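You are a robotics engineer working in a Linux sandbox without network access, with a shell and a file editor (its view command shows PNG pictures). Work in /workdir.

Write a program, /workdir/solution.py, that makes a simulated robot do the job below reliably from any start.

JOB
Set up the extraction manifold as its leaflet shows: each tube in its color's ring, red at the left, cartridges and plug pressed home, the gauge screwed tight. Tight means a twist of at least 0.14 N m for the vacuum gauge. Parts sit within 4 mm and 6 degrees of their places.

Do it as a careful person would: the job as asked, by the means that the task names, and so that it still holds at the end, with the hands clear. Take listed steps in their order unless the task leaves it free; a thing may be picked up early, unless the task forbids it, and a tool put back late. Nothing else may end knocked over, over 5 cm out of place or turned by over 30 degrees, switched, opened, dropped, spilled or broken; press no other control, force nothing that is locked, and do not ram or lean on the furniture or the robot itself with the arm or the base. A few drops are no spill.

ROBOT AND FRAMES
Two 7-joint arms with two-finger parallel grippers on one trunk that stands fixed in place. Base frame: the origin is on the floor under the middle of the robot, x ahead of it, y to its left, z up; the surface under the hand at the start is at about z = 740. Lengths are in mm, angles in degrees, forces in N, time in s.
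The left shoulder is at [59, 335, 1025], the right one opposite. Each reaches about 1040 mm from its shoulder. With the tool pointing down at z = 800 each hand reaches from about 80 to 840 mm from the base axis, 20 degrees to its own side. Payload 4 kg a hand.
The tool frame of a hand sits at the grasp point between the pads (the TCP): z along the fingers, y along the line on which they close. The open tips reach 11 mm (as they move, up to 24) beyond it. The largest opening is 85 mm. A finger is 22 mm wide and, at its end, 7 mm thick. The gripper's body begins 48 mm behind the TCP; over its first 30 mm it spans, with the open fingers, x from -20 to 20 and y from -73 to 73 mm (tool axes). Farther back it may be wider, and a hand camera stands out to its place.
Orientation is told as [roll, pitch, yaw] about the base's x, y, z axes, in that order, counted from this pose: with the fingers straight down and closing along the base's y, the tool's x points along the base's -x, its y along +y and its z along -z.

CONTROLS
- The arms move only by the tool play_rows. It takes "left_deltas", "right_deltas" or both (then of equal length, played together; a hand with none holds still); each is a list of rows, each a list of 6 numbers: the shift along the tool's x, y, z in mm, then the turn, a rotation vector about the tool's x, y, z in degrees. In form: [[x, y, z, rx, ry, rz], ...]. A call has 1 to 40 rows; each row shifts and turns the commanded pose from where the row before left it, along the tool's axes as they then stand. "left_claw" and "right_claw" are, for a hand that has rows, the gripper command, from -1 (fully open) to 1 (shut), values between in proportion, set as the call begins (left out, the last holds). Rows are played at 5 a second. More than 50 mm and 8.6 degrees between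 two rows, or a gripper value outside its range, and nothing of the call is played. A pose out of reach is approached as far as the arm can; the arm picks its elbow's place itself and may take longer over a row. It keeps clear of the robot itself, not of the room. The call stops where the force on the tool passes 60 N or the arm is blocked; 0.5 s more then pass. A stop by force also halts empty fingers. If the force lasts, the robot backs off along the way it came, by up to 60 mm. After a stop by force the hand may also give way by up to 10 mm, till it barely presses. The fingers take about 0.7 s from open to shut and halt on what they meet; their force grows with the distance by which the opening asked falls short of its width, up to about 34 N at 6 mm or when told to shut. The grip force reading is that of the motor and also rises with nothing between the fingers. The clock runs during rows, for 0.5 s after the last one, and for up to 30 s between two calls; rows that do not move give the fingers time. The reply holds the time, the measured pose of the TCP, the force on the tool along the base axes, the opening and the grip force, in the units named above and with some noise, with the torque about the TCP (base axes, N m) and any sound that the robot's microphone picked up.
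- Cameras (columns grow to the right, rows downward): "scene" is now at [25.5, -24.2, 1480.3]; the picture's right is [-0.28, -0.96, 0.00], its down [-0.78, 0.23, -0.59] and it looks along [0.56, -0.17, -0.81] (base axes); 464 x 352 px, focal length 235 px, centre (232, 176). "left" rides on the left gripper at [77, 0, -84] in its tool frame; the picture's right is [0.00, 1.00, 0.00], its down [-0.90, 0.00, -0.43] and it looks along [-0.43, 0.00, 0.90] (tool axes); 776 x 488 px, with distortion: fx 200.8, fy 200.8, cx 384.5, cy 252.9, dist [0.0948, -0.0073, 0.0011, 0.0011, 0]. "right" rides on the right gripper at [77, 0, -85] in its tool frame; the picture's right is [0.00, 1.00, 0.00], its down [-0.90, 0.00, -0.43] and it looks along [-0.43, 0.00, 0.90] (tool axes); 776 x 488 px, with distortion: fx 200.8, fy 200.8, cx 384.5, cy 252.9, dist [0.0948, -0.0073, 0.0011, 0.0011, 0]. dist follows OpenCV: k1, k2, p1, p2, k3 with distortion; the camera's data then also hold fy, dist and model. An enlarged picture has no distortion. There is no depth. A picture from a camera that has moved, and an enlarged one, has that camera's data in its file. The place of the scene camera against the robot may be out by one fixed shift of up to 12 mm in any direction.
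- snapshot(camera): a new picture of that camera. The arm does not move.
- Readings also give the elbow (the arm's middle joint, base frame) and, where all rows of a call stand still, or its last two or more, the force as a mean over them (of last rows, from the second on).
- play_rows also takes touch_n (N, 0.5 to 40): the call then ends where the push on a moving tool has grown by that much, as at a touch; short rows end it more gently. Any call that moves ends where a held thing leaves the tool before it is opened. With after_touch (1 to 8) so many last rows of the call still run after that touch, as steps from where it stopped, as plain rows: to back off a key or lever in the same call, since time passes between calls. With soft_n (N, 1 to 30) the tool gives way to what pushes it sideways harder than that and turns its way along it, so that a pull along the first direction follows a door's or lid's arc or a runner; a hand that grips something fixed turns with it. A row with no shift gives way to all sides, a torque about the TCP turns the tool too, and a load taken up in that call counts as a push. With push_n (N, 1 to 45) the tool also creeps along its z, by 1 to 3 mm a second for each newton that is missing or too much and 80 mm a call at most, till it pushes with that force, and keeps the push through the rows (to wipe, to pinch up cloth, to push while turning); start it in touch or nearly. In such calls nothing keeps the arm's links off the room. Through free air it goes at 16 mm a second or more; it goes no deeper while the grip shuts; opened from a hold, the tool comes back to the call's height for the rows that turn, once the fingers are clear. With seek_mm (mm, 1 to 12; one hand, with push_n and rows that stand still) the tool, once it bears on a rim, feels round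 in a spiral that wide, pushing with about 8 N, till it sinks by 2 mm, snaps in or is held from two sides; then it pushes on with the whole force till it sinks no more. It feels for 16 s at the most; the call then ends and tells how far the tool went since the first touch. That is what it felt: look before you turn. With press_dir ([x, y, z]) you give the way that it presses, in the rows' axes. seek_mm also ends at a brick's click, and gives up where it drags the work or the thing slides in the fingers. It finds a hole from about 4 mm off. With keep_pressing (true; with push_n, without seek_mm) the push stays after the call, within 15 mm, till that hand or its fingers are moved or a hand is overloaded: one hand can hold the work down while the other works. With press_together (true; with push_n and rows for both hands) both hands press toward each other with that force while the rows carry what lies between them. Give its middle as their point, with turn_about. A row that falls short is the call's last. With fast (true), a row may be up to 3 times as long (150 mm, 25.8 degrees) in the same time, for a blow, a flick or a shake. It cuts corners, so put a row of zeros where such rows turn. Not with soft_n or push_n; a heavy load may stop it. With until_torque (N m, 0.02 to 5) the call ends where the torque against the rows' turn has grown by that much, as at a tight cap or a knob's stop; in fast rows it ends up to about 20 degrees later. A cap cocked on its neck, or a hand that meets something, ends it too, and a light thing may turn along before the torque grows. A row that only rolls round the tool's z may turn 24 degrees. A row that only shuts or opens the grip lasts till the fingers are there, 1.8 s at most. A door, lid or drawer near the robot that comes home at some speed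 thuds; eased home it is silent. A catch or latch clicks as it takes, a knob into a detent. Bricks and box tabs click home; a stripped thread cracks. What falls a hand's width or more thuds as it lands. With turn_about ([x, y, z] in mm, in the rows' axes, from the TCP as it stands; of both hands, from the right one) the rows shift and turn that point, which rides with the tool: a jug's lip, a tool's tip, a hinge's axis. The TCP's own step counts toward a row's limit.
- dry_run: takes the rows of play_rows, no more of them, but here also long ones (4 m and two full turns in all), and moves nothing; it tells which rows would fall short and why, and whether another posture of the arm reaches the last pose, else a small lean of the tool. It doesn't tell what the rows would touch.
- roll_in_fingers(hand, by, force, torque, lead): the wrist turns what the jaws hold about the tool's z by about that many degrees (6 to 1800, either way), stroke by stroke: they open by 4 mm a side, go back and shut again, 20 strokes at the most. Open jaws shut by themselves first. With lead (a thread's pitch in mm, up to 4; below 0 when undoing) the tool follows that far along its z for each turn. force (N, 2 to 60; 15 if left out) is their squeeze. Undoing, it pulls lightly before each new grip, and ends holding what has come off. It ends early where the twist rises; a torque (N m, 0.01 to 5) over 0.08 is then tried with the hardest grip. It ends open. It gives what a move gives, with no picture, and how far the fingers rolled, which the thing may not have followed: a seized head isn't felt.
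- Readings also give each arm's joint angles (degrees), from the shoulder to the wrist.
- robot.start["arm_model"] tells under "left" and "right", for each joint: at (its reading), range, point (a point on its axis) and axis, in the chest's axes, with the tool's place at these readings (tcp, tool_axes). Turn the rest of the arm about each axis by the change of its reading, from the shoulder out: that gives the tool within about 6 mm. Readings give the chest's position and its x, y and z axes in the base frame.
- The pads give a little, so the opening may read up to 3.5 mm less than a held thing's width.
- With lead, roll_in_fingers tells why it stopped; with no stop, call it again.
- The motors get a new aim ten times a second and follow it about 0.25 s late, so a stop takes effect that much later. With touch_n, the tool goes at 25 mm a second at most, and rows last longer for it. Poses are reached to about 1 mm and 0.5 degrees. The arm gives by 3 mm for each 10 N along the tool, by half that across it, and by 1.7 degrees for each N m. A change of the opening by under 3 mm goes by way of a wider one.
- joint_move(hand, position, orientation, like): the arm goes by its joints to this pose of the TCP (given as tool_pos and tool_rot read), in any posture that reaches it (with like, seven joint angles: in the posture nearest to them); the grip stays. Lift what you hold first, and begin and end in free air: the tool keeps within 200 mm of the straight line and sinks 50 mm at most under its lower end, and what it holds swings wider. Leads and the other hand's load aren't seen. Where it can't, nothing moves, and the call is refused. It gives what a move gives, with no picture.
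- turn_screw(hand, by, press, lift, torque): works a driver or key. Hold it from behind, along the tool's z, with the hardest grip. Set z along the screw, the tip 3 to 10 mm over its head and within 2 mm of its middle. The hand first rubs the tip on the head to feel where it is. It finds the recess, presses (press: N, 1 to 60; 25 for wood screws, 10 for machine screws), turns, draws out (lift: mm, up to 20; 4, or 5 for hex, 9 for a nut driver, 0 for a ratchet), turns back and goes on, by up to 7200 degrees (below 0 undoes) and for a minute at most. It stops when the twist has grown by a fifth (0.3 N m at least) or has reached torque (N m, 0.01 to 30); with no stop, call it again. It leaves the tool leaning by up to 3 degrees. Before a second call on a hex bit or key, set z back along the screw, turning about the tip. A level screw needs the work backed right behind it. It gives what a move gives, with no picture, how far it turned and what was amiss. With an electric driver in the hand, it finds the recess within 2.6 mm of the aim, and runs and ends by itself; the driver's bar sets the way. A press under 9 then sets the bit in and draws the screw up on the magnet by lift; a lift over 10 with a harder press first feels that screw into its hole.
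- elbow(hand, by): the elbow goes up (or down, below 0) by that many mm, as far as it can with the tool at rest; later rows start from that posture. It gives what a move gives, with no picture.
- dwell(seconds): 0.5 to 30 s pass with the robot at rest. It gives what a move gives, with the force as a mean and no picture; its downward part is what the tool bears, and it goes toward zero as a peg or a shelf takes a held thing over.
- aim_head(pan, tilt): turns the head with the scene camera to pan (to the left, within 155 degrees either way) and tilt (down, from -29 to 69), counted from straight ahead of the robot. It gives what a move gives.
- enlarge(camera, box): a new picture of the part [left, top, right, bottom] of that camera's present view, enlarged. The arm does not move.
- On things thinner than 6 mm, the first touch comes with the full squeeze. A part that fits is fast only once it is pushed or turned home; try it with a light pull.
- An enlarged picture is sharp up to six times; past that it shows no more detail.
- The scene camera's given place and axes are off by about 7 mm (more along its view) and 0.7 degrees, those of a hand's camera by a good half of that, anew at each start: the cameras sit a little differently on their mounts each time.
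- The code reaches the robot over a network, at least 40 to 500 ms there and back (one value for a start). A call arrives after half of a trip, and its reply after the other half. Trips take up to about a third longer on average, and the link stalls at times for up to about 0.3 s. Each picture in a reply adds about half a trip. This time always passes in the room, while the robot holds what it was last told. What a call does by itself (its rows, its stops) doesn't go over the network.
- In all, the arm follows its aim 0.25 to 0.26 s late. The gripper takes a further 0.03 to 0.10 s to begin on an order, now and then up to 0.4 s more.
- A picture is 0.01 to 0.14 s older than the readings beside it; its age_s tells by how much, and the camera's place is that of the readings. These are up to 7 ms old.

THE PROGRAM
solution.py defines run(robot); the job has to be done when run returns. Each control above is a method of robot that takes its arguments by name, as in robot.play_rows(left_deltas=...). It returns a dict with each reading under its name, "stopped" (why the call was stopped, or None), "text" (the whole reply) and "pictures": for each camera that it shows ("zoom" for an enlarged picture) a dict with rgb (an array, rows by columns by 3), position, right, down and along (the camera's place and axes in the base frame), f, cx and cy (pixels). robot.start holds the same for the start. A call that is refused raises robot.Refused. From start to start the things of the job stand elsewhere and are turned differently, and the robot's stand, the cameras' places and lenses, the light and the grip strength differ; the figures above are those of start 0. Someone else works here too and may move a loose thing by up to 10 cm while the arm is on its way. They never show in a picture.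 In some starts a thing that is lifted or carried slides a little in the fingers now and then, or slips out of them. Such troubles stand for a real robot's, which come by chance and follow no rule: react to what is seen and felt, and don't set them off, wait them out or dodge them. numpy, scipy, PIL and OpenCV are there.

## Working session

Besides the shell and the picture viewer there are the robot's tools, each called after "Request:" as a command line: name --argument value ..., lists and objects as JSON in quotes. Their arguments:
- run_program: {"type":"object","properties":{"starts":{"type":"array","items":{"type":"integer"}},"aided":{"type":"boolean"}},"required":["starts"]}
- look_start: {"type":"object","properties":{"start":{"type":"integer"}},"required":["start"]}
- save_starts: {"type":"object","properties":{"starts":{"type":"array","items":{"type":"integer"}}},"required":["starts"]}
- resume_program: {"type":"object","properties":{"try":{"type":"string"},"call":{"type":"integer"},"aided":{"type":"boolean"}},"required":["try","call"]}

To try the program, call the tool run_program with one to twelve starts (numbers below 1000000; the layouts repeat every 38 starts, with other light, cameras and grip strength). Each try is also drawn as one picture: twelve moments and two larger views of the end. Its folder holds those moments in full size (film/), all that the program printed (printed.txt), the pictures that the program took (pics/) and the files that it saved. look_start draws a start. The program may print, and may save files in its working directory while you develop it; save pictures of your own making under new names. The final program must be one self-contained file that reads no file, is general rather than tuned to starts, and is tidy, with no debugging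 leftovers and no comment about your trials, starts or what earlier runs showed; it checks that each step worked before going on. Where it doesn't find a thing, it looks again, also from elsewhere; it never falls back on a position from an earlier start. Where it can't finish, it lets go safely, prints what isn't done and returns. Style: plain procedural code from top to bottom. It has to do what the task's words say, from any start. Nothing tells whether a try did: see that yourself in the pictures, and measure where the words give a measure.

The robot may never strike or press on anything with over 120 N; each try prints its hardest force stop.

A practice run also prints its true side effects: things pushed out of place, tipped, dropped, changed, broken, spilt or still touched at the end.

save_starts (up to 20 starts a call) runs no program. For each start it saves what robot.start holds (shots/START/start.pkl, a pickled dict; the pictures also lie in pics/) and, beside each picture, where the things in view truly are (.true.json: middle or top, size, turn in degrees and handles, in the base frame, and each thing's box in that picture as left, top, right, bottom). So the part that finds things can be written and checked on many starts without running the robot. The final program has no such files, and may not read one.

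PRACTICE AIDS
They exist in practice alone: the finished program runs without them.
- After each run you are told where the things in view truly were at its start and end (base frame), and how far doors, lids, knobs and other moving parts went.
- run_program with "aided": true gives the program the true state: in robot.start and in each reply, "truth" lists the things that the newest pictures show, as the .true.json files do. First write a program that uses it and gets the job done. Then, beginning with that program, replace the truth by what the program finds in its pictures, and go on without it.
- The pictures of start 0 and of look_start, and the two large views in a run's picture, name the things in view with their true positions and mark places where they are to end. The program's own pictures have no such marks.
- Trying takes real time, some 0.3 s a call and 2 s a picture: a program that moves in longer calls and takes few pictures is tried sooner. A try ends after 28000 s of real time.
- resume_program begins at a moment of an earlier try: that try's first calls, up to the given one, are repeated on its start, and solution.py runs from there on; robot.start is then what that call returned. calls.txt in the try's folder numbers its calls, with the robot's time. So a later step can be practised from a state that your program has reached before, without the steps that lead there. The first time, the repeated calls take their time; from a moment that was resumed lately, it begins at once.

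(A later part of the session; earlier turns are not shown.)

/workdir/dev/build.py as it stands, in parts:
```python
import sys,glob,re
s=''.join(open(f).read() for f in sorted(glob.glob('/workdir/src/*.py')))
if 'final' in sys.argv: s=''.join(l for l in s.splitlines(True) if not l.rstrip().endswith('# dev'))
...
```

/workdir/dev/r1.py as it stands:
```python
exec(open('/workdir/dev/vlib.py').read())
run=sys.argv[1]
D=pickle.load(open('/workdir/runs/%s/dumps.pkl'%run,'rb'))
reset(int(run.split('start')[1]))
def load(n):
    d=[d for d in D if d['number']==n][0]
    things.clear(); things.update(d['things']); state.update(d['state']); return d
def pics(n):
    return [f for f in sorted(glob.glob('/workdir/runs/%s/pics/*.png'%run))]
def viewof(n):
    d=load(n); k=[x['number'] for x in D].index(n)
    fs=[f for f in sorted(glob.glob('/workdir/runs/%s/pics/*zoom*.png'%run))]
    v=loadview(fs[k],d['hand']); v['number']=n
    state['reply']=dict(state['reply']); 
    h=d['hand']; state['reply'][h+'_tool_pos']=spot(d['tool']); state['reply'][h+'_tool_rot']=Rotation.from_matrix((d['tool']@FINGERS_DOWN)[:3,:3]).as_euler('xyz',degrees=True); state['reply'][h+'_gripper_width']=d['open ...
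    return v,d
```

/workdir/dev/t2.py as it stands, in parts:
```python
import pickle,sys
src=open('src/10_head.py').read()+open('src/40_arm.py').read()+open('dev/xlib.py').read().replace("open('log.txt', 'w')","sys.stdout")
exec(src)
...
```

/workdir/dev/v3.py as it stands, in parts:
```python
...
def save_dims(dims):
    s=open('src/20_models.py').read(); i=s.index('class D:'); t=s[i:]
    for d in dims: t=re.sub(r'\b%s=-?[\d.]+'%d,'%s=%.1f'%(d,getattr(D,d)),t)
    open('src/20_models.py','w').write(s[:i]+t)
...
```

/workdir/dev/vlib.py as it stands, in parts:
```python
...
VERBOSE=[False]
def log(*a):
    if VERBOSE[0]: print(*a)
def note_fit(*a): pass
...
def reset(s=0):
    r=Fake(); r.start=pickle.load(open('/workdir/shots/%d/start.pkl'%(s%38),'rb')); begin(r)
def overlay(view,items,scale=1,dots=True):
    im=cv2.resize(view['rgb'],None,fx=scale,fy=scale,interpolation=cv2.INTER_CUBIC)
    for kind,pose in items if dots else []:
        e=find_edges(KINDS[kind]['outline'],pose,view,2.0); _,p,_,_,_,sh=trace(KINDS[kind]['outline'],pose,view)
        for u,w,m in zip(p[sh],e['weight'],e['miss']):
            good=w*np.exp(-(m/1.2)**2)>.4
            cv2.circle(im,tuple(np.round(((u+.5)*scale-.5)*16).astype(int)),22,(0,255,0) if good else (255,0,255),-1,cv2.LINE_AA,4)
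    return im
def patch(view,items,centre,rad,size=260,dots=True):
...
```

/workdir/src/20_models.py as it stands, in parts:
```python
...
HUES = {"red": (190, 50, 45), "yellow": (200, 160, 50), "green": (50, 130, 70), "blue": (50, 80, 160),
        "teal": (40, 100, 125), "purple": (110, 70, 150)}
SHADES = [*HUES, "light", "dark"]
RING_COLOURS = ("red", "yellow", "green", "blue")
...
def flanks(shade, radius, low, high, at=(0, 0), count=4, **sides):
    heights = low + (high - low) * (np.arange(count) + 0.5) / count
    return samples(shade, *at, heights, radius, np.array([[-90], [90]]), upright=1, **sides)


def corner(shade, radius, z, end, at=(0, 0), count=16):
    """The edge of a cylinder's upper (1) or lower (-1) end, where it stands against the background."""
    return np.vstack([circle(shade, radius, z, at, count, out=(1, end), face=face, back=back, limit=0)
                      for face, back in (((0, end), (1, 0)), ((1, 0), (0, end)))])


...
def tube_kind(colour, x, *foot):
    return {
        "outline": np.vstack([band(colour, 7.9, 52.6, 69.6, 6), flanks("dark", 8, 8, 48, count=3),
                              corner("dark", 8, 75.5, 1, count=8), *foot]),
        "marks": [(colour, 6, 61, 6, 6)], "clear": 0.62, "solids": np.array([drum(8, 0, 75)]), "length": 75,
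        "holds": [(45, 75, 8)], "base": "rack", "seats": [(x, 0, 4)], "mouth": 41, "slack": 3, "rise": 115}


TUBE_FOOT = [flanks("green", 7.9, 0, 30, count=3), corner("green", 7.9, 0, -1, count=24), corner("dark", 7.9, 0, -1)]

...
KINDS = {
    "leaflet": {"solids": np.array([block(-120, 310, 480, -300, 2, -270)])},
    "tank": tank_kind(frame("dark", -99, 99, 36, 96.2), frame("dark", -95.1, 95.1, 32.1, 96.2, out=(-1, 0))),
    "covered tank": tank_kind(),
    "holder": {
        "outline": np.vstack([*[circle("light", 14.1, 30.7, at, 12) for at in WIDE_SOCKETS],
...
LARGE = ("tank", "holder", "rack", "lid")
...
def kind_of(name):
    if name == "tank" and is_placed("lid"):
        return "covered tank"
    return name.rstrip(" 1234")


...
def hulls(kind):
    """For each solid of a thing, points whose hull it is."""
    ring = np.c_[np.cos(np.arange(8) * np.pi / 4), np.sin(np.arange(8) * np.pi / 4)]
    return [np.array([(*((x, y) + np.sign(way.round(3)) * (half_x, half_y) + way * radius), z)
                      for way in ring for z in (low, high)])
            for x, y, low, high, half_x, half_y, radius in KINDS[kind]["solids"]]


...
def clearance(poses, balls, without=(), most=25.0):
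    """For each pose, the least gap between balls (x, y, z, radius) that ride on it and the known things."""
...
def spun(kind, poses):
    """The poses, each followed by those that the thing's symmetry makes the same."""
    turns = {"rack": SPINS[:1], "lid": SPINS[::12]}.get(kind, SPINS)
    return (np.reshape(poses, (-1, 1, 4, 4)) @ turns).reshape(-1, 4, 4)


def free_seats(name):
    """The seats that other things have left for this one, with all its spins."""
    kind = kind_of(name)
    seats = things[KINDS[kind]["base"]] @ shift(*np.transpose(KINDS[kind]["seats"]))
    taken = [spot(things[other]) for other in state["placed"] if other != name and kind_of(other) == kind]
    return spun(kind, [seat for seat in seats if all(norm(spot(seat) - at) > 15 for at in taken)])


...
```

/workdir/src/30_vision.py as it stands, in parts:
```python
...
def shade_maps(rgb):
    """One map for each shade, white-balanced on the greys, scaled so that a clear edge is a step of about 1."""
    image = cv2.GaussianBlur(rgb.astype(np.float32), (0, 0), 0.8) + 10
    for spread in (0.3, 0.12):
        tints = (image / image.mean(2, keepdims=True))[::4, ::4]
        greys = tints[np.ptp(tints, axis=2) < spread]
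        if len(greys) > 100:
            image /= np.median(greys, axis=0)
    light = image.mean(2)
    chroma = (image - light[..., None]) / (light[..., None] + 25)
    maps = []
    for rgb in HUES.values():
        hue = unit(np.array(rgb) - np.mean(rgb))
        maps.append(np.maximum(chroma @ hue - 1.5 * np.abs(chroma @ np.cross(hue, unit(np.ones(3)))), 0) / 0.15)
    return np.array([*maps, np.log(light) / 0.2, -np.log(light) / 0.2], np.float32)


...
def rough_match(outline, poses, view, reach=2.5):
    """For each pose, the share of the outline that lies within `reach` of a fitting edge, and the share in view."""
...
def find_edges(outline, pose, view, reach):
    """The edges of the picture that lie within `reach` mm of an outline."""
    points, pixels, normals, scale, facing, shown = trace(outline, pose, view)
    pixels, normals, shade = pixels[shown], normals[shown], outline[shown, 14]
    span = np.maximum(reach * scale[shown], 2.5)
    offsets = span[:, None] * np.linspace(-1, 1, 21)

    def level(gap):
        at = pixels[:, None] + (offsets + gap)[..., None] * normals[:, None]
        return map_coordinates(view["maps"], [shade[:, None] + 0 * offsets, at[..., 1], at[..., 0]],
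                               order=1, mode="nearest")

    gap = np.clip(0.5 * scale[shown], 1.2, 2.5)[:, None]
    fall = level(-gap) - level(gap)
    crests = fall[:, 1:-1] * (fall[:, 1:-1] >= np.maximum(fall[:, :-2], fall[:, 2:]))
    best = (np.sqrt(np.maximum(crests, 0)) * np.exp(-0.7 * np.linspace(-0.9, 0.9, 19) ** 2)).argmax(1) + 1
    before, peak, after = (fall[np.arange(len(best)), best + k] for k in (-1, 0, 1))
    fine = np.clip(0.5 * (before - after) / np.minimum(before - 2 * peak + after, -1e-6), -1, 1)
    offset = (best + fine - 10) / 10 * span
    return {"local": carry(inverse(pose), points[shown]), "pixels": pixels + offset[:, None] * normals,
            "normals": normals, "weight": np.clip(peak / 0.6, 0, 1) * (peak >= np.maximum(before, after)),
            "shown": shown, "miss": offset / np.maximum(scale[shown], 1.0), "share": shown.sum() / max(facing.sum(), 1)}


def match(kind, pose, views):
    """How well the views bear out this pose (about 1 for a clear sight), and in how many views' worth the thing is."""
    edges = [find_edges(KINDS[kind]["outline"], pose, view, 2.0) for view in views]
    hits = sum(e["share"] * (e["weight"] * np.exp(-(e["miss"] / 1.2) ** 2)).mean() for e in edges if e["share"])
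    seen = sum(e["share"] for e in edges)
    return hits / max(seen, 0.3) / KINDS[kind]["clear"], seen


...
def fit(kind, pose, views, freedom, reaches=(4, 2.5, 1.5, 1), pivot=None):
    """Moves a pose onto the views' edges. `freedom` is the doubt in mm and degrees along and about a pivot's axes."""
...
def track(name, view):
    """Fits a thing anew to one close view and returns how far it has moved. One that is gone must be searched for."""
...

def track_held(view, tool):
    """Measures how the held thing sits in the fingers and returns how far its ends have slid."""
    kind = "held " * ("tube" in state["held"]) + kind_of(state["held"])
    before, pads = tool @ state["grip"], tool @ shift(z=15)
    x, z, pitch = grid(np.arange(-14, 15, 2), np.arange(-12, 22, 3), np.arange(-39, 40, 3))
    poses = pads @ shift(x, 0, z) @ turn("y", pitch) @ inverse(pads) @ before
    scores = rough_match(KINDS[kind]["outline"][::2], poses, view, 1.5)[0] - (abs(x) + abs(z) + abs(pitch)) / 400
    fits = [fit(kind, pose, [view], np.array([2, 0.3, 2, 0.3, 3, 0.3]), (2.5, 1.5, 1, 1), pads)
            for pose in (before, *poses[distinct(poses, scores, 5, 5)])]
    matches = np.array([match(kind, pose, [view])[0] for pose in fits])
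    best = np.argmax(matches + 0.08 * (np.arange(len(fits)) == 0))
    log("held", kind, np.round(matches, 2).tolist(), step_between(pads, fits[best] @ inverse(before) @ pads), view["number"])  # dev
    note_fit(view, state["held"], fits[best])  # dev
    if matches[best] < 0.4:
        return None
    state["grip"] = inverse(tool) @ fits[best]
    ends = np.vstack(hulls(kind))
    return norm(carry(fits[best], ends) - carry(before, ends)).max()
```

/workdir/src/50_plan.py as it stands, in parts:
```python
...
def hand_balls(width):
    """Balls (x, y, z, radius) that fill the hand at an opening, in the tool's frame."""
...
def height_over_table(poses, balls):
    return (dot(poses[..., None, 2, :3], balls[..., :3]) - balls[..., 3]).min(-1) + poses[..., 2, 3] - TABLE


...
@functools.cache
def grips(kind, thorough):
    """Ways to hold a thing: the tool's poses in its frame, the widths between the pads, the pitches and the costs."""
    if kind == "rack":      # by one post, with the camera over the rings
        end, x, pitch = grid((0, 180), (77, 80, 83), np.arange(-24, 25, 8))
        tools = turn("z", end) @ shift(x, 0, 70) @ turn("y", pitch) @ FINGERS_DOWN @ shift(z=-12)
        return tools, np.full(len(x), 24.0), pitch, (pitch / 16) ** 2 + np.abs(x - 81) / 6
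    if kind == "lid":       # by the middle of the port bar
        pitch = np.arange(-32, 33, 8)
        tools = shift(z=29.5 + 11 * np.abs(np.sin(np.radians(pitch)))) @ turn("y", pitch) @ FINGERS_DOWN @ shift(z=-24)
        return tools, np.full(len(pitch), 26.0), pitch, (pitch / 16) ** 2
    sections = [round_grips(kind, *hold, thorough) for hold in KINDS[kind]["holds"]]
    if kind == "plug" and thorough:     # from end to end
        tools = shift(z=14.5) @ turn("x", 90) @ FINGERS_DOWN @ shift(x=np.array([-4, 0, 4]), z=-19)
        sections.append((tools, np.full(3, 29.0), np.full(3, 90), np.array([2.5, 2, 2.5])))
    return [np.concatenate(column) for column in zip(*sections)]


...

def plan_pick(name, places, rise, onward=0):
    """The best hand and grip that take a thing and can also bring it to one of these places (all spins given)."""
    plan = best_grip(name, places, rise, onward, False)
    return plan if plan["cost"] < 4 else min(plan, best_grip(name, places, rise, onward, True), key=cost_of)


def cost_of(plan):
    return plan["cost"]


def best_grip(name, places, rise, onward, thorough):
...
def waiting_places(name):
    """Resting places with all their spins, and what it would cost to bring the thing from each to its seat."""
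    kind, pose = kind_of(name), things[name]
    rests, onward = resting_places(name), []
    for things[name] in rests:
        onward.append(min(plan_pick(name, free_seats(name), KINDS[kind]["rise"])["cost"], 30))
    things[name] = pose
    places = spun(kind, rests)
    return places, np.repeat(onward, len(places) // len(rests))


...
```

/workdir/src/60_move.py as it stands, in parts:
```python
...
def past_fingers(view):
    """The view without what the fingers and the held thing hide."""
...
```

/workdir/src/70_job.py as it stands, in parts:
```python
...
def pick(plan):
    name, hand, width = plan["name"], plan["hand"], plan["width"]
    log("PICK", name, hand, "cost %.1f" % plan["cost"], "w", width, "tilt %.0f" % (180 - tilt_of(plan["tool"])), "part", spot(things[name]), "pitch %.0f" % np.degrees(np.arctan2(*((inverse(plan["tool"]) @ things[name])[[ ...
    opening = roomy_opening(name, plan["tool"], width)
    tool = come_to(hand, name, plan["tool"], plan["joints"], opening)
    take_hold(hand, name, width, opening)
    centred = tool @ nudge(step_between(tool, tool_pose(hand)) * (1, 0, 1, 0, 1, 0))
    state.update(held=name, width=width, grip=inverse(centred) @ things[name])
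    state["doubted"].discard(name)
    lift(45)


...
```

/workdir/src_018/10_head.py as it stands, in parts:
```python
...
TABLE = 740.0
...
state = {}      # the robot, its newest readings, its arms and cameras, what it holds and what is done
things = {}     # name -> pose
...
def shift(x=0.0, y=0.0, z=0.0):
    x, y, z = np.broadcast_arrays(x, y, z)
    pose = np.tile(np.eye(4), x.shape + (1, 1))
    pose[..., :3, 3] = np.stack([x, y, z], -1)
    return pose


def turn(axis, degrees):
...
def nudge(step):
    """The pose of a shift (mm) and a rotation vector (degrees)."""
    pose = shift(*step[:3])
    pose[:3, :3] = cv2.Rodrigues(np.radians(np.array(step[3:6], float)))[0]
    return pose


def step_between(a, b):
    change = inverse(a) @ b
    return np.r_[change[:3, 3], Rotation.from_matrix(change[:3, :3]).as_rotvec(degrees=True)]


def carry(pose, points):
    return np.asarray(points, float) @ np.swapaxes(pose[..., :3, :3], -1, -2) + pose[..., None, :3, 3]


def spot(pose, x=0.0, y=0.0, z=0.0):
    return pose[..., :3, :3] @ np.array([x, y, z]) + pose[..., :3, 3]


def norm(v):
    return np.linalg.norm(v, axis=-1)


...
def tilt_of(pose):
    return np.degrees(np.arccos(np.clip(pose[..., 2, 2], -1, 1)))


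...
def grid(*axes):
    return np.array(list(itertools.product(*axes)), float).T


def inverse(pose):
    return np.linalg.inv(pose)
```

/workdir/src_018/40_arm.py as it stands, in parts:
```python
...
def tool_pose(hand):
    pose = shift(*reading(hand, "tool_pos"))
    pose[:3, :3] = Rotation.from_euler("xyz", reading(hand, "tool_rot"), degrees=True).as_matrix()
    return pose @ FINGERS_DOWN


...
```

```bash
cd /workdir && export OMP_NUM_THREADS=1 OPENBLAS_NUM_THREADS=1 && cat > /tmp/a.py <<'EOF'
exec(open('/workdir/dev/vlib.py').read())
s=int(sys.argv[1]); reset(s); things.update(pickle.load(open('/workdir/data/world%d.pkl'%s,'rb')))
for n in list(things):
    if n not in ('plug','holder','leaflet','tank','gauge'): del things[n]
tools,widths,pitch,cost=grips('plug',True)
P=spun('plug',things['plug']); T=(P[:,None]@tools).reshape(-1,4,4); W=np.tile(widths,len(P))
floor=height_over_table(T,hand_balls(W+8)); ok=(floor>0.8)&(tilt_of(T)>120)
T,W=T[ok],W[ok]; idx=np.nonzero(ok)[0]
g=np.min([clearance(T@shift(z=-b),hand_balls(W+o),['plug']) for b,o in ((0,4),(0,0),(14,4),(32,4))],0)
for k in np.argsort(-g)[:10]:
    i=idx[k]%len(tools); print('gap %.1f'%g[k],'tilt %.0f'%(180-tilt_of(T[k])),'pitch',pitch[i],'w',W[k],'cost %.1f'%cost[i],'tip in part',spot(tools[i],z=24),'tip z',spot(T[k],z=24)[2]-TABLE, 'roll',idx[k]//len(tools)*15)
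EOF
python /tmp/a.py 30; python /tmp/a.py 8
```

```text
gap -0.9 tilt 17 pitch 80.0 w 16.0 cost 3.2 tip in part [-2.95  0.    6.23] tip z 9.669521227421797 roll 195
gap -0.9 tilt 17 pitch -80.0 w 16.0 cost 3.2 tip in part [2.95 0.   6.23] tip z 9.669521227421797 roll 15
gap -0.9 tilt 15 pitch -90.0 w 16.0 cost 3.8 tip in part [3.   0.   6.75] tip z 9.634424591925153 roll 15
gap -0.9 tilt 15 pitch 90.0 w 16.0 cost 3.8 tip in part [-3.    0.    6.75] tip z 9.634424591925153 roll 195
gap -1.0 tilt 1 pitch 90.0 w 16.0 cost 3.8 tip in part [-3.    0.    6.75] tip z 9.532217059338109 roll 180
gap -1.0 tilt 1 pitch -90.0 w 16.0 cost 3.8 tip in part [3.   0.   6.75] tip z 9.532217059338109 roll 0
gap -1.0 tilt 1 pitch 90.0 w 16.0 cost 3.8 tip in part [-5.5   0.    6.75] tip z 7.032583625961593 roll 180
gap -1.0 tilt 1 pitch -90.0 w 16.0 cost 3.8 tip in part [5.5  0.   6.75] tip z 7.032583625961593 roll 0
gap -1.1 tilt 1 pitch 90.0 w 16.0 cost 3.8 tip in part [-8.    0.    6.75] tip z 4.532950192584963 roll 180
gap -1.1 tilt 1 pitch -90.0 w 16.0 cost 3.8 tip in part [8.   0.   6.75] tip z 4.532950192584963 roll 0
gap 4.7 tilt 15 pitch 90.0 w 29.0 cost 2.0 tip in part [ 0.   5.  14.5] tip z 7.9245439814432075 roll 285
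gap 4.3 tilt 15 pitch 90.0 w 29.0 cost 2.5 tip in part [ 4.   5.  14.5] tip z 6.889269332235244 roll 285
gap 4.3 tilt 15 pitch 90.0 w 29.0 cost 2.5 tip in part [-4.   5.  14.5] tip z 8.959818630651284 roll 285
gap 2.7 tilt 0 pitch 90.0 w 29.0 cost 2.5 tip in part [ 4.   5.  14.5] tip z 7.754173364871804 roll 270
gap 2.7 tilt 0 pitch 90.0 w 29.0 cost 2.5 tip in part [-4.   5.  14.5] tip z 7.754173364871804 roll 270
gap 2.7 tilt 0 pitch 90.0 w 29.0 cost 2.0 tip in part [ 0.   5.  14.5] tip z 7.754173364871804 roll 270
gap 1.6 tilt 52 pitch 140.0 w 16.0 cost 3.9 tip in part [ 1.29  0.   17.22] tip z 13.991259906160735 roll 195
gap 1.5 tilt 33 pitch 60.0 w 16.0 cost 3.2 tip in part [-0.43  0.    2.5 ] tip z 12.356547226173006 roll 195
gap 1.5 tilt 33 pitch -60.0 w 16.0 cost 3.1 tip in part [0.43 0.   2.5 ] tip z 12.356547226173006 roll 15
gap 1.4 tilt 30 pitch 90.0 w 29.0 cost 2.5 tip in part [ 4.   5.  14.5] tip z 10.42404239713369 roll 240
```

```bash
cd /workdir && cat > dev/ed.py <<'EOF'
def sub(f, a, b, n=1):
    f=F.get(f,f); s=open(f).read(); assert s.count(a)>=1, (f,a); assert n!=1 or s.count(a)==1, (f,a,s.count(a)); open(f,'w').write(s.replace(a,b))
def between(f, start, end, new):
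    f=F.get(f,f); s=open(f).read(); i=s.index(start); j=s.index(end,i) if end else len(s); open(f,'w').write(s[:i]+new+s[j:])
F={k:'/workdir/src/'+v for k,v in dict(H='10_head.py',M='20_models.py',V='30_vision.py',A='40_arm.py',P='50_plan.py',W='60_move.py',J='70_job.py').items()}
EOF
python - <<'EOF'
exec(open('/workdir/dev/ed.py').read())
sub('P','''def grips(kind, thorough):
    """Ways to hold a thing: the tool's poses in its frame, the widths between the pads, the pitches and the costs."""
''','''def grips(kind, thorough):
    """Ways to hold a thing: the tool's poses in its frame, the widths between the pads, the pitches and the costs.

    Thoroughness 0 gives the usual ones, 1 all, and 2 those off its middle, where a finger wedges it out of a corner.
    """
    if thorough == 2:
        tools, widths, pitches, costs = (np.concatenate([column] * 2) for column in grips(kind, 1))
        return tools @ shift(y=np.repeat([-3, 3], len(tools) // 2)), widths, pitches, costs + 3
''')
between('P','def plan_pick','def cost_of','''def plan_pick(name, places, rise, onward=0, good=(4, np.inf, np.inf)):
    """The best hand and grip that take a thing and can also bring it to one of these places (all spins given)."""
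    plan = {"cost": np.inf}
    for thorough, enough in enumerate(good[:1] if name in LARGE else good):
        plan = min(plan, best_grip(name, places, rise, onward, thorough), key=cost_of)
        if plan["cost"] < enough:
            break
    return plan


''')
sub('P','''        onward.append(min(plan_pick(name, free_seats(name), KINDS[kind]["rise"])["cost"], 30))''','''        onward.append(min(plan_pick(name, free_seats(name), KINDS[kind]["rise"], good=(np.inf, np.inf))["cost"], 30))''')
sub('J','''    centred = tool @ nudge(step_between(tool, tool_pose(hand)) * (1, 0, 1, 0, 1, 0))
    state.update(held=name, width=width, grip=inverse(centred) @ things[name])
''','''    grip = inverse(tool @ nudge(step_between(tool, tool_pose(hand)) * (1, 0, 1, 0, 1, 0))) @ things[name]
    off_centre = spot(grip, z=KINDS[kind_of(name)].get("length", 0) / 2)[1]
    state.update(held=name, width=width, grip=shift(y=-off_centre) @ grip)
''')
EOF
python dev/build.py && export OMP_NUM_THREADS=1 OPENBLAS_NUM_THREADS=1 && python dev/p1.py 30; cat > /tmp/a.py <<'EOF'
exec(open('/workdir/dev/r1.py').read())
VERBOSE[0]=True
for n in map(int,sys.argv[2:]):
    v,d=viewof(n); state['doubted']=set()
    if state['held']:
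        track_held(v,d['tool']); base=KINDS[kind_of(state['held'])]['base']
        try: track(base,past_fingers(v))
        except Setback as e: print(e)
EOF
python /tmp/a.py 018_start27 86 90 109 128 146 168 190 214 248 270 ; python /tmp/a.py 018_start22 70 91 138 147 166 233 255 280 369
```

```text
1650 lines
30 miss [] 0s: rac:r2.9/0 red:r2.9/-20 yel:r2.0/-10 gre:l2.5/-10 blu:l2.0/-10 lid:l1.0/-8 car:l2.4/-40 car:l2.4/-40 car:r4.4/-60 car:r5.0/-100 plu:INF(inf) gau:l2.5/-10 screw:l60/8 22s
held held green tube [0.74, 0.63, 0.64, 0.61, 0.75, 0.76] [ 0.44  0.31  0.83 -0.17 -0.93  0.06] 86
track rack 1.05 0.66 [ 0.46 -0.6   0.02] 86
held held green tube [0.78, 0.75, 0.8, 0.82, 0.69, 0.68] [ 0.65 -0.14 -1.13  0.05  0.42  0.01] 90
track rack 0.88 0.69 [-0.11  0.45  0.  ] 90
held held blue tube [0.86, 1.1, 0.98, 0.84, 0.95, 0.88] [ -0.39  -0.07  17.77   0.01 -39.14  -0.01] 109
track rack 1.02 0.48 [ 0.46  2.02 -0.01] 109
held lid [0.73, 0.77, 0.73, 0.76, 0.73, 0.58] [ 0.08 -0.08  0.3  -0.12 -0.01  0.02] 128
track tank 0.89 0.53 [0.24 0.21 0.04] 128
held cartridge [1.0, 0.99, 1.0, 1.0, 0.84, 0.94] [ 0.16  0.14  0.17  0.15 -1.27 -0.14] 146
track lid 0.93 0.89 [-0.49 -0.25  0.06] 146
held cartridge [1.22, 1.11, 1.18, 1.2, 1.07, 1.19] [ 1.69  0.07 -1.29  0.03 -0.82 -0.03] 168
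track lid 1.00 0.80 [ 1.45 -0.2   0.02] 168
held cartridge [0.99, 0.84, 0.9, 0.98, 0.91, 0.89] [ 1.6   0.15  0.57 -0.1   0.79  0.1 ] 190
track lid 0.91 0.66 [-0.05 -0.86 -0.01] 190
held cartridge [1.01, 1.0, 1.01, 0.96, 1.01, 0.86] [ 1.86 -0.16  0.33  0.08 -0.24 -0.06] 214
track lid 0.94 0.54 [-0.29 -0.31 -0.01] 214
held plug [1.13, 1.11, 1.15, 1.13, 1.18, 1.17] [-0.21  0.08 -1.74 -0.    0.15 -0.  ] 248
track tank 1.00 1.00 [ 0.62 -0.3   0.03] 248
held gauge [1.25, 1.2, 1.2, 1.25, 1.09, 0.53] [ 0.45  0.19 -1.32  0.01  1.65 -0.01] 270
track tank 1.03 0.52 [0.45 0.87 0.  ] 270
held held red tube [1.0, 0.98, 0.8, 0.89, 1.0, 0.94] [-0.41  0.27  0.94  0.24 -0.7  -0.04] 70
track rack 1.09 0.84 [-0.38  0.07 -0.  ] 70
held held yellow tube [0.81, 0.93, 0.81, 0.37, 0.8, 0.75] [ 10.76  -0.16  -8.09  -0.05 -33.8   -0.02] 91
track rack 1.09 0.53 [-0.35  1.14 -0.  ] 91
held held green tube [0.8, 1.06, 1.17, 1.43, 0.77, 1.1] [ 14.49   0.14 -11.93   0.02 -39.99   0.02] 138
track rack 1.10 0.59 [ 1.23 -0.19 -0.  ] 138
held held green tube [0.78, 1.07, 1.35, 0.98, 1.12, 1.16] [ 14.39  -0.05  -9.74  -0.05 -39.51  -0.01] 147
track rack 1.10 0.58 [ 0.07 -0.29 -0.  ] 147
held held blue tube [0.76, 0.75, 0.77, 0.76, 0.76, 0.68] [ 0.25  0.12 -0.09  0.04  1.81 -0.  ] 166
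track rack 0.87 0.28 [-1.1   0.53  0.  ] 166
held cartridge [1.25, 1.22, 1.24, 1.17, 1.09, 1.16] [ 0.92  0.08 -0.86  0.    1.08 -0.02] 233
track lid 0.97 0.56 [-1.61  2.7  -0.01] 233
held cartridge [0.93, 0.94, 0.93, 0.95, 0.86, 0.97] [ 2.31 -0.16  1.42  0.02  1.79 -0.04] 255
track lid 0.23 0.07 [ 1.12 -1.65 -0.  ] 255
the lid is not where it was
held cartridge [0.28, 0.56, 0.52, 0.57, 0.47, 0.49] [ -6.07   0.43  -8.41  -0.14 -24.04   0.04] 280
track lid 0.02 0.54 [ 0.11 -1.22 -0.  ] 280
the lid is not where it was
held gauge [1.11, 0.78, 1.11, 1.09, 1.03, 0.97] [-0.14  0.45  0.13  0.17 -0.19 -0.09] 369
track tank 1.12 0.58 [ 0.17 -1.11  0.01] 369
```

```bash
cd /workdir && python - <<'EOF'
exec(open('/workdir/dev/ed.py').read())
between('V','def track_held',None,'''def track_held(view, tool):
    """Measures how the held thing sits in the fingers and returns how far its ends have slid; None if not seen."""
    kind = "held " * ("tube" in state["held"]) + kind_of(state["held"])
    outline, before, pads = KINDS[kind]["outline"], tool @ state["grip"], tool @ shift(z=15)
    x, z, pitch = grid(np.arange(-14, 15, 2), np.arange(-12, 22, 3), np.arange(-36, 37, 3))
    poses = pads @ shift(x, 0, z) @ turn("y", pitch) @ inverse(pads) @ before
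    scores = rough_match(outline[::2], poses, view, 1.5)[0] - (abs(x) + abs(z)) / 400
    guesses = [np.argmax(scores - 9 * (abs(pitch - near) > 5)) for near in range(-36, 37, 9)]
    fits = [fit(kind, pose, [view], np.array([2, 0.3, 2, 0.3, 3, 0.3]), (2.5, 1.5, 1, 1), pads)
            for pose in (before, *poses[guesses])]
    ends = np.vstack(hulls(kind))
    slides = np.array([norm(carry(pose, ends) - carry(before, ends)).max() for pose in fits])
    evidence = np.array([(find_edges(outline, pose, view, 2.0)["hits"] - 0.2).sum() for pose in fits])
    best = np.argmax(evidence - np.minimum(slides / 2, 3) - slides / 15)
    log("held", kind, "%.2f" % match(kind, fits[best], [view])[0], evidence.round().astype(int), best, step_between(pads, fits[best] @ inverse(before) @ pads), view["number"])  # dev
    note_fit(view, state["held"], fits[best])  # dev
    if match(kind, fits[best], [view])[0] < 0.4:
        return None
    state["grip"] = inverse(tool) @ fits[best]
    return slides[best]
''')
sub('V','''    return {"local": carry(inverse(pose), points[shown]), "pixels": pixels + offset[:, None] * normals,
            "normals": normals, "weight": np.clip(peak / 0.6, 0, 1) * (peak >= np.maximum(before, after)),
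            "shown": shown, "miss": offset / np.maximum(scale[shown], 1.0), "share": shown.sum() / max(facing.sum(), 1)}
''','''    weight = np.clip(peak / 0.6, 0, 1) * (peak >= np.maximum(before, after))
    return {"local": carry(inverse(pose), points[shown]), "pixels": pixels + offset[:, None] * normals,
            "normals": normals, "weight": weight, "share": shown.sum() / max(facing.sum(), 1),
            "hits": weight * np.exp(-(offset / np.maximum(scale[shown], 1.0) / 1.2) ** 2)}
''')
sub('V','''(e["weight"] * np.exp(-(e["miss"] / 1.2) ** 2)).mean()''','''e["hits"].mean()''')
s=open('dev/vlib.py').read().replace("for u,w,m in zip(p[sh],e['weight'],e['miss']):","for u,w in zip(p[sh],e['hits']):").replace("good=w*np.exp(-(m/1.2)**2)>.4","good=w>.4"); open('dev/vlib.py','w').write(s)
EOF
export OMP_NUM_THREADS=1 OPENBLAS_NUM_THREADS=1; cat > /tmp/a.py <<'EOF'
exec(open('/workdir/dev/r1.py').read())
VERBOSE[0]=True; ims=[]
for n in map(int,sys.argv[2:]):
    v,d=viewof(n); state['doubted']=set()
    track_held(v,d['tool']); name=state['held']; p=d['tool']@state['grip']
    ims.append(patch(v,[("held "*("tube" in name)+kind_of(name),p)],spot(p,z=28),48,400))
Image.fromarray(np.hstack(ims[:4])).save('/tmp/%s.png'%run)
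EOF
python /tmp/a.py 018_start27 86 90 109 128 146 168 190 214 248 270 ; python /tmp/a.py 018_start22 91 138 166 280 70 147 233 255 292 294 369;  python -c "
from PIL import Image
a=Image.open('/tmp/018_start27.png');b=Image.open('/tmp/018_start22.png');c=Image.new('RGB',(1600,800));c.paste(a,(0,0));c.paste(b,(0,400));c.save('/workdir/pics/a.png')"
```

```text
held held green tube 0.86 [16  9 14 12 17 17 19 21 11 10] 7 [-10.34   0.18  20.8   -0.05  15.91  -0.04] 86
held held green tube 0.78 [18 13 12 16 14 17 19 14 16 15] 0 [ 0.65 -0.14 -1.13  0.05  0.42  0.01] 90
held held blue tube 0.86 [21  4  4 12 10 22 20 17 14  6] 0 [-0.3  -0.11  0.37  0.17  0.83 -0.03] 109
held lid 0.77 [43 14 16 16 46 46 32 23 24 15] 5 [-0.62  0.14 -0.76 -0.09 -1.04 -0.22] 128
held cartridge 1.00 [18 12  7 18 19 18 17 15 14 14] 0 [ 0.16  0.14  0.17  0.15 -1.27 -0.14] 146
held cartridge 1.22 [25 22 18 21 22 23 21 21 15 13] 0 [ 1.69  0.07 -1.29  0.03 -0.82 -0.03] 168
held cartridge 0.99 [18  0 10 12 18 15 16 14 14 14] 0 [ 1.6   0.15  0.57 -0.1   0.79  0.1 ] 190
held cartridge 1.01 [18  4 13 14 17 19 18 19 13 13] 0 [ 1.86 -0.16  0.33  0.08 -0.24 -0.06] 214
held plug 1.13 [15  8 17 14 11 15 15 15 13 11] 0 [-0.21  0.08 -1.74 -0.    0.15 -0.  ] 248
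held gauge 1.25 [39 20 20 23 33 37 37 20  6  7] 0 [ 0.45  0.19 -1.32  0.01  1.65 -0.01] 270
held held yellow tube 0.81 [19  3  4  9 17 16 15 10  7  7] 0 [-0.63  0.04  0.74  0.12 -1.43  0.  ] 91
held held green tube 0.80 [19  9 10  7 14 14 18 17 10  7] 0 [-1.04  0.25  1.73  0.14 -0.73 -0.03] 138
held held blue tube 0.77 [17  2  6 14 18 17 17 10 12  7] 4 [ 0.65  0.12  0.13  0.13 -2.17 -0.02] 166
held cartridge 0.56 [-2  5  5  6  3  5  4  4  4  4] 3 [ -6.09   0.27 -11.6   -0.07 -16.49   0.04] 280
held held red tube 1.00 [27  0 11 16 19 26 14 17  8  8] 0 [-0.41  0.27  0.94  0.24 -0.7  -0.04] 70
held held green tube 0.79 [18  9 10  7 18 16 18 13 10  8] 4 [-0.14  0.11  0.58  0.13 -0.83 -0.03] 147
held cartridge 1.25 [26 16 18 21 22 26 25 21 21 17] 0 [ 0.92  0.08 -0.86  0.    1.08 -0.02] 233
held cartridge 0.93 [16 12 13 13 14 17 17 14  5  9] 0 [ 2.31 -0.16  1.42  0.02  1.79 -0.04] 255
held cartridge 0.42 [2 7 3 5 2 2 2 2 3 3] 0 [-0.22 -0.08  0.44 -0.01  0.2   0.01] 292
held cartridge 0.76 [ 1 12 12 11  0  8  5  2  1  3] 3 [ -1.96   0.29  13.92   0.   -19.8    0.04] 294
held gauge 1.11 [34 17 14 25 34 34 34 19  8  5] 0 [-0.14  0.45  0.13  0.17 -0.19 -0.09] 369
```

View /workdir/pics/a.png

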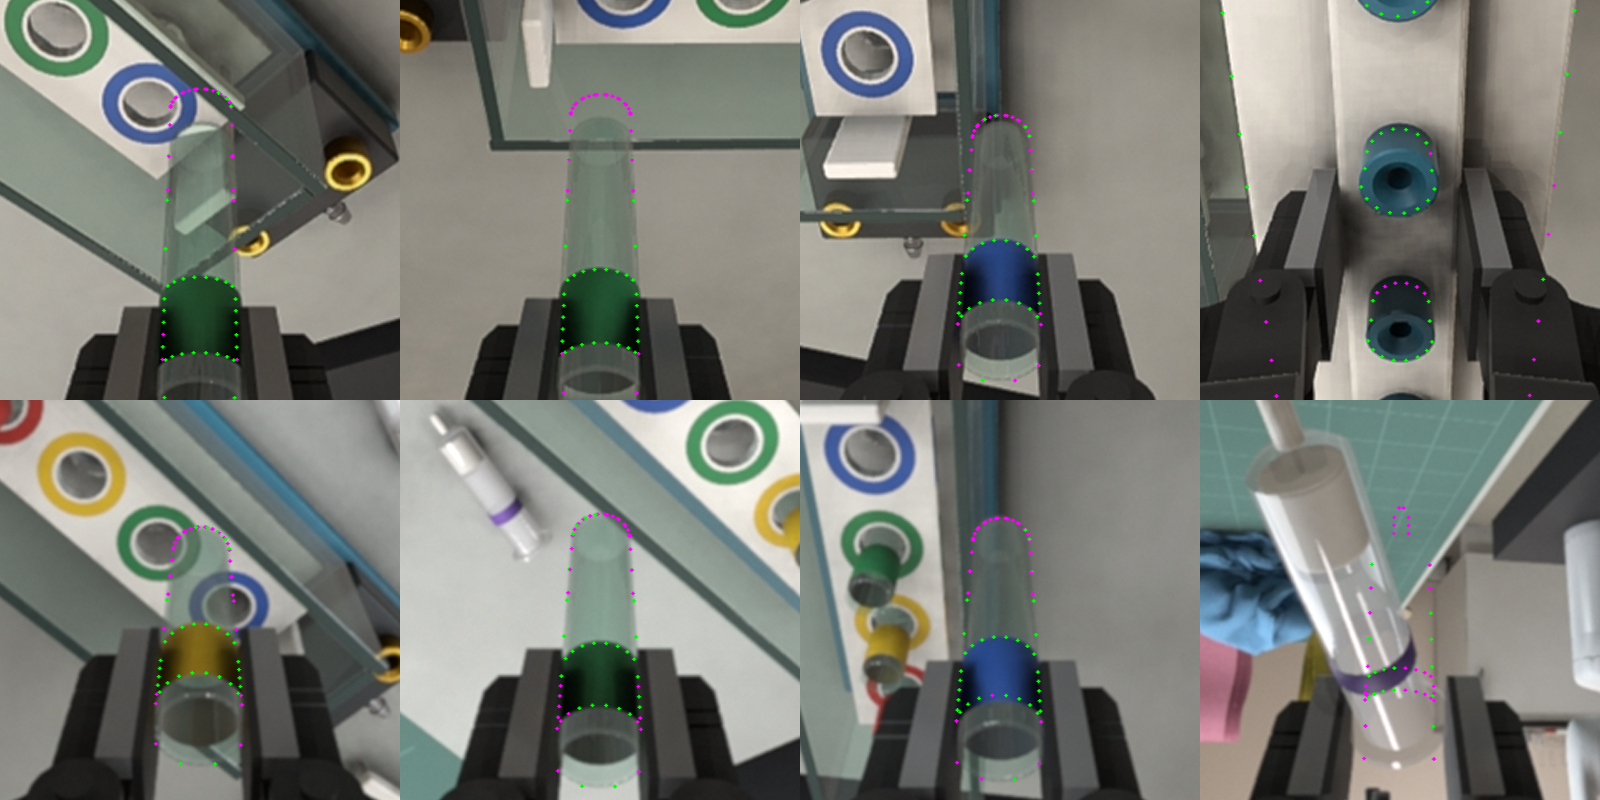

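```bash
cd /workdir && python - <<'EOF'
exec(open('/workdir/dev/ed.py').read())
sub('M','SHADES = [*HUES, "light", "dark"]','SHADES = [*HUES, "light", "dark", "glass"]')
sub('M','''TUBE_FOOT = [flanks("green", 7.9, 0, 30, count=3), corner("green", 7.9, 0, -1, count=24), corner("dark", 7.9, 0, -1)]''','''TUBE_FOOT = [flanks("glass", 7.9, 0, 36, count=5), corner("glass", 7.9, 0, -1, count=32)]''')
sub('V','''    return np.array([*maps, np.log(light) / 0.2, -np.log(light) / 0.2], np.float32)''','''    glass = cv2.GaussianBlur(chroma[..., 1] - chroma[..., 0], (0, 0), 1.0) / 0.04
    return np.array([*maps, np.log(light) / 0.2, -np.log(light) / 0.2, glass], np.float32)''')
EOF
export OMP_NUM_THREADS=1 OPENBLAS_NUM_THREADS=1; sed -i 's/^Image.fromarray/    g=dict(v); g["rgb"]=np.dstack([np.clip(v["maps"][-1]*40+60,0,255).astype(np.uint8)]*3); G=globals().setdefault("G",[]); G.append(patch(g,[],spot(p,z=28),48,400))\nims=[np.vstack([a,b[:240]]) for a,b in zip(ims,G)]\nImage.fromarray/' /tmp/a.py
python /tmp/a.py 018_start27 86 90 109 ; python /tmp/a.py 018_start22 91 138 166 70 147 ;  python -c "
from PIL import Image
a=Image.open('/tmp/018_start27.png');b=Image.open('/tmp/018_start22.png');c=Image.new('RGB',(2800,640));c.paste(a,(0,0));c.paste(b,(1200,0));c.resize((1960,448)).save('/workdir/pics/a.png')"
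```

```text
held held green tube 0.95 [25 18 18 18 26 26 24 25 23  8] 0 [ 0.12 -0.15  1.32  0.23 -1.15 -0.08] 86
held held green tube 0.93 [24 19 20 21 25 27 25 19 21 22] 0 [ 0.59 -0.14 -1.04  0.05  0.41  0.01] 90
held held blue tube 1.10 [31  8 10 15 31 31 20 18 13  6] 0 [-0.39 -0.18  1.2   0.21 -1.83 -0.03] 109
held held yellow tube 1.06 [28  3  4  4 28 28 21 15  6  6] 0 [-0.58  0.06  0.72  0.09 -1.94 -0.  ] 91
held held green tube 1.17 [33  9 11 14 34 31 25 25  7 11] 4 [-0.46  0.17  1.3   0.18 -2.69 -0.03] 138
held held blue tube 0.97 [26 10 11 19 24 26 21 18 15 10] 5 [ 0.48  0.09  0.45  0.19 -2.28 -0.03] 166
held held red tube 1.43 [44  2 11 27 35 43 24 23 12  9] 0 [-0.82  0.21  1.94  0.13 -1.52 -0.02] 70
held held green tube 1.09 [31  7 10 13 26 28 27 18  9 10] 0 [-0.29  0.08  0.84 -0.01 -1.22 -0.  ] 147
```

View /workdir/pics/a.png

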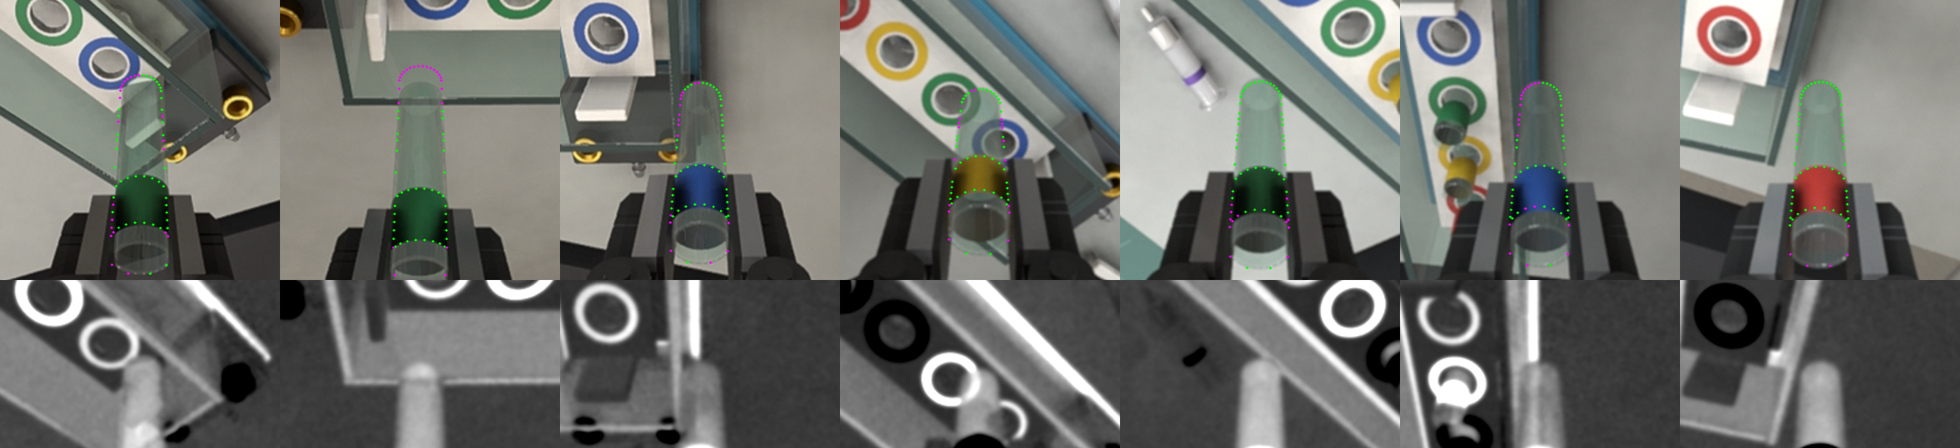

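```bash
cd /workdir && export OMP_NUM_THREADS=1 OPENBLAS_NUM_THREADS=1; sed -i 's/np.arange(-12, 22, 3), np.arange(-36/np.arange(-18, 22, 3), np.arange(-36/' src/30_vision.py; cat > /tmp/a.py <<'EOF'
exec(open('/workdir/dev/r1.py').read())
ns=[d['number'] for d in D if d['state']['held'] and 'tube' in d['state']['held']]
for n in ns:
    v,d=viewof(n); line='%d'%n; g=state['grip'].copy(); name=state['held']; c=name.split()[0]
    for z0,r in ((0,7.9),(1.5,7.9),(1,7.5),(2.5,7.9)):
        state['grip']=g.copy()
        KINDS['held '+name]=tube_kind(c,0,flanks("glass", r, 0, 36, count=5), corner("glass", r, z0, -1, count=32))
        track_held(v,d['tool']); p=d['tool']@state['grip']; st=inverse(d['tool'])
        line+=' | foot %s top %s %.2f'%((spot(state['grip'])-spot(g))[[0,2]].round(1),(spot(state['grip'],z=75)-spot(g,z=75))[[0]].round(1),match('held '+name,p,[v])[0])
    print(line)
EOF
for r in 018_start27 018_start22 018_start3; do python /tmp/a.py $r; done
```

```text
49 | foot [-2.2  0.8] top [0.] 1.17 | foot [-1.4  0.8] top [-0.1] 1.16 | foot [-1.2  0.7] top [-0.] 1.19 | foot [-0.8  0.6] top [-0.1] 1.15
67 | foot [-0.9  0.3] top [0.4] 1.29 | foot [-0.7  0.2] top [0.5] 1.29 | foot [ 0.1 -0.3] top [0.7] 1.30 | foot [-0.4  0.3] top [0.3] 1.29
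86 | foot [-1.2  1.8] top [0.3] 0.95 | foot [-0.6  1.5] top [0.3] 0.98 | foot [-0.1  1.3] top [0.2] 1.01 | foot [0.2 1.1] top [0.2] 0.93
90 | foot [ 1.1 -1.2] top [0.7] 0.93 | foot [-7.7  8.3] top [-1.7] 1.06 | foot [-6.6  3.7] top [-0.4] 1.06 | foot [-5.4  0.8] top [3.1] 1.17
109 | foot [-2.5  1.5] top [-0.2] 1.10 | foot [-1.7  1.1] top [-0.2] 1.11 | foot [-1.3  0.3] top [0.2] 1.11 | foot [-1.   0.7] top [-0.2] 1.12
70 | foot [-2.6  2.3] top [-0.7] 1.43 | foot [-1.8  2.2] top [-1.] 1.45 | foot [-1.1  0.5] top [0.] 1.46 | foot [-1.3  2.3] top [-1.2] 1.45
91 | foot [-2.8  0.7] top [-0.3] 1.06 | foot [-2.4  0.9] top [-0.6] 1.08 | foot [-2.1 -0. ] top [0.1] 1.12 | foot [-2.2  1. ] top [-0.6] 1.09
138 | foot [-3.6  1.7] top [-0.1] 1.17 | foot [-2.8  2.2] top [-0.9] 1.18 | foot [-1.8  1.7] top [-0.8] 1.20 | foot [-1.5  2.3] top [-1.4] 1.15
147 | foot [-1.7  1. ] top [-0.2] 1.09 | foot [-0.9  1.1] top [-0.4] 1.09 | foot [-1.5  0.4] top [0.4] 1.16 | foot [-0.4  1. ] top [-0.5] 1.09
166 | foot [-2.2  0.9] top [0.8] 0.97 | foot [-1.3  0.8] top [0.5] 0.98 | foot [-1.1  0.6] top [0.6] 1.01 | foot [-0.6  0.4] top [0.5] 0.99
49 | foot [-2.6  1.8] top [-0.3] 1.26 | foot [-1.5  1.4] top [-0.3] 1.26 | foot [-1.3  1. ] top [-0.] 1.30 | foot [-0.8  1.4] top [-0.7] 1.26
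68 | foot [-1.8  0.6] top [0.4] 1.13 | foot [-1.   0.6] top [0.2] 1.14 | foot [-0.6  0.6] top [0.] 1.19 | foot [-0.5  0.5] top [0.1] 1.14
87 | foot [-0.3  0. ] top [0.7] 0.92 | foot [0.4 0.1] top [0.1] 0.90 | foot [ 0.7 -0.1] top [0.1] 0.93 | foot [0.3 0.1] top [0.2] 0.91
107 | foot [-2.4  1.1] top [0.2] 1.12 | foot [-1.2  0.7] top [-0.1] 1.12 | foot [-1.1  0. ] top [0.5] 1.12 | foot [-0.5  0.5] top [-0.2] 1.12
```

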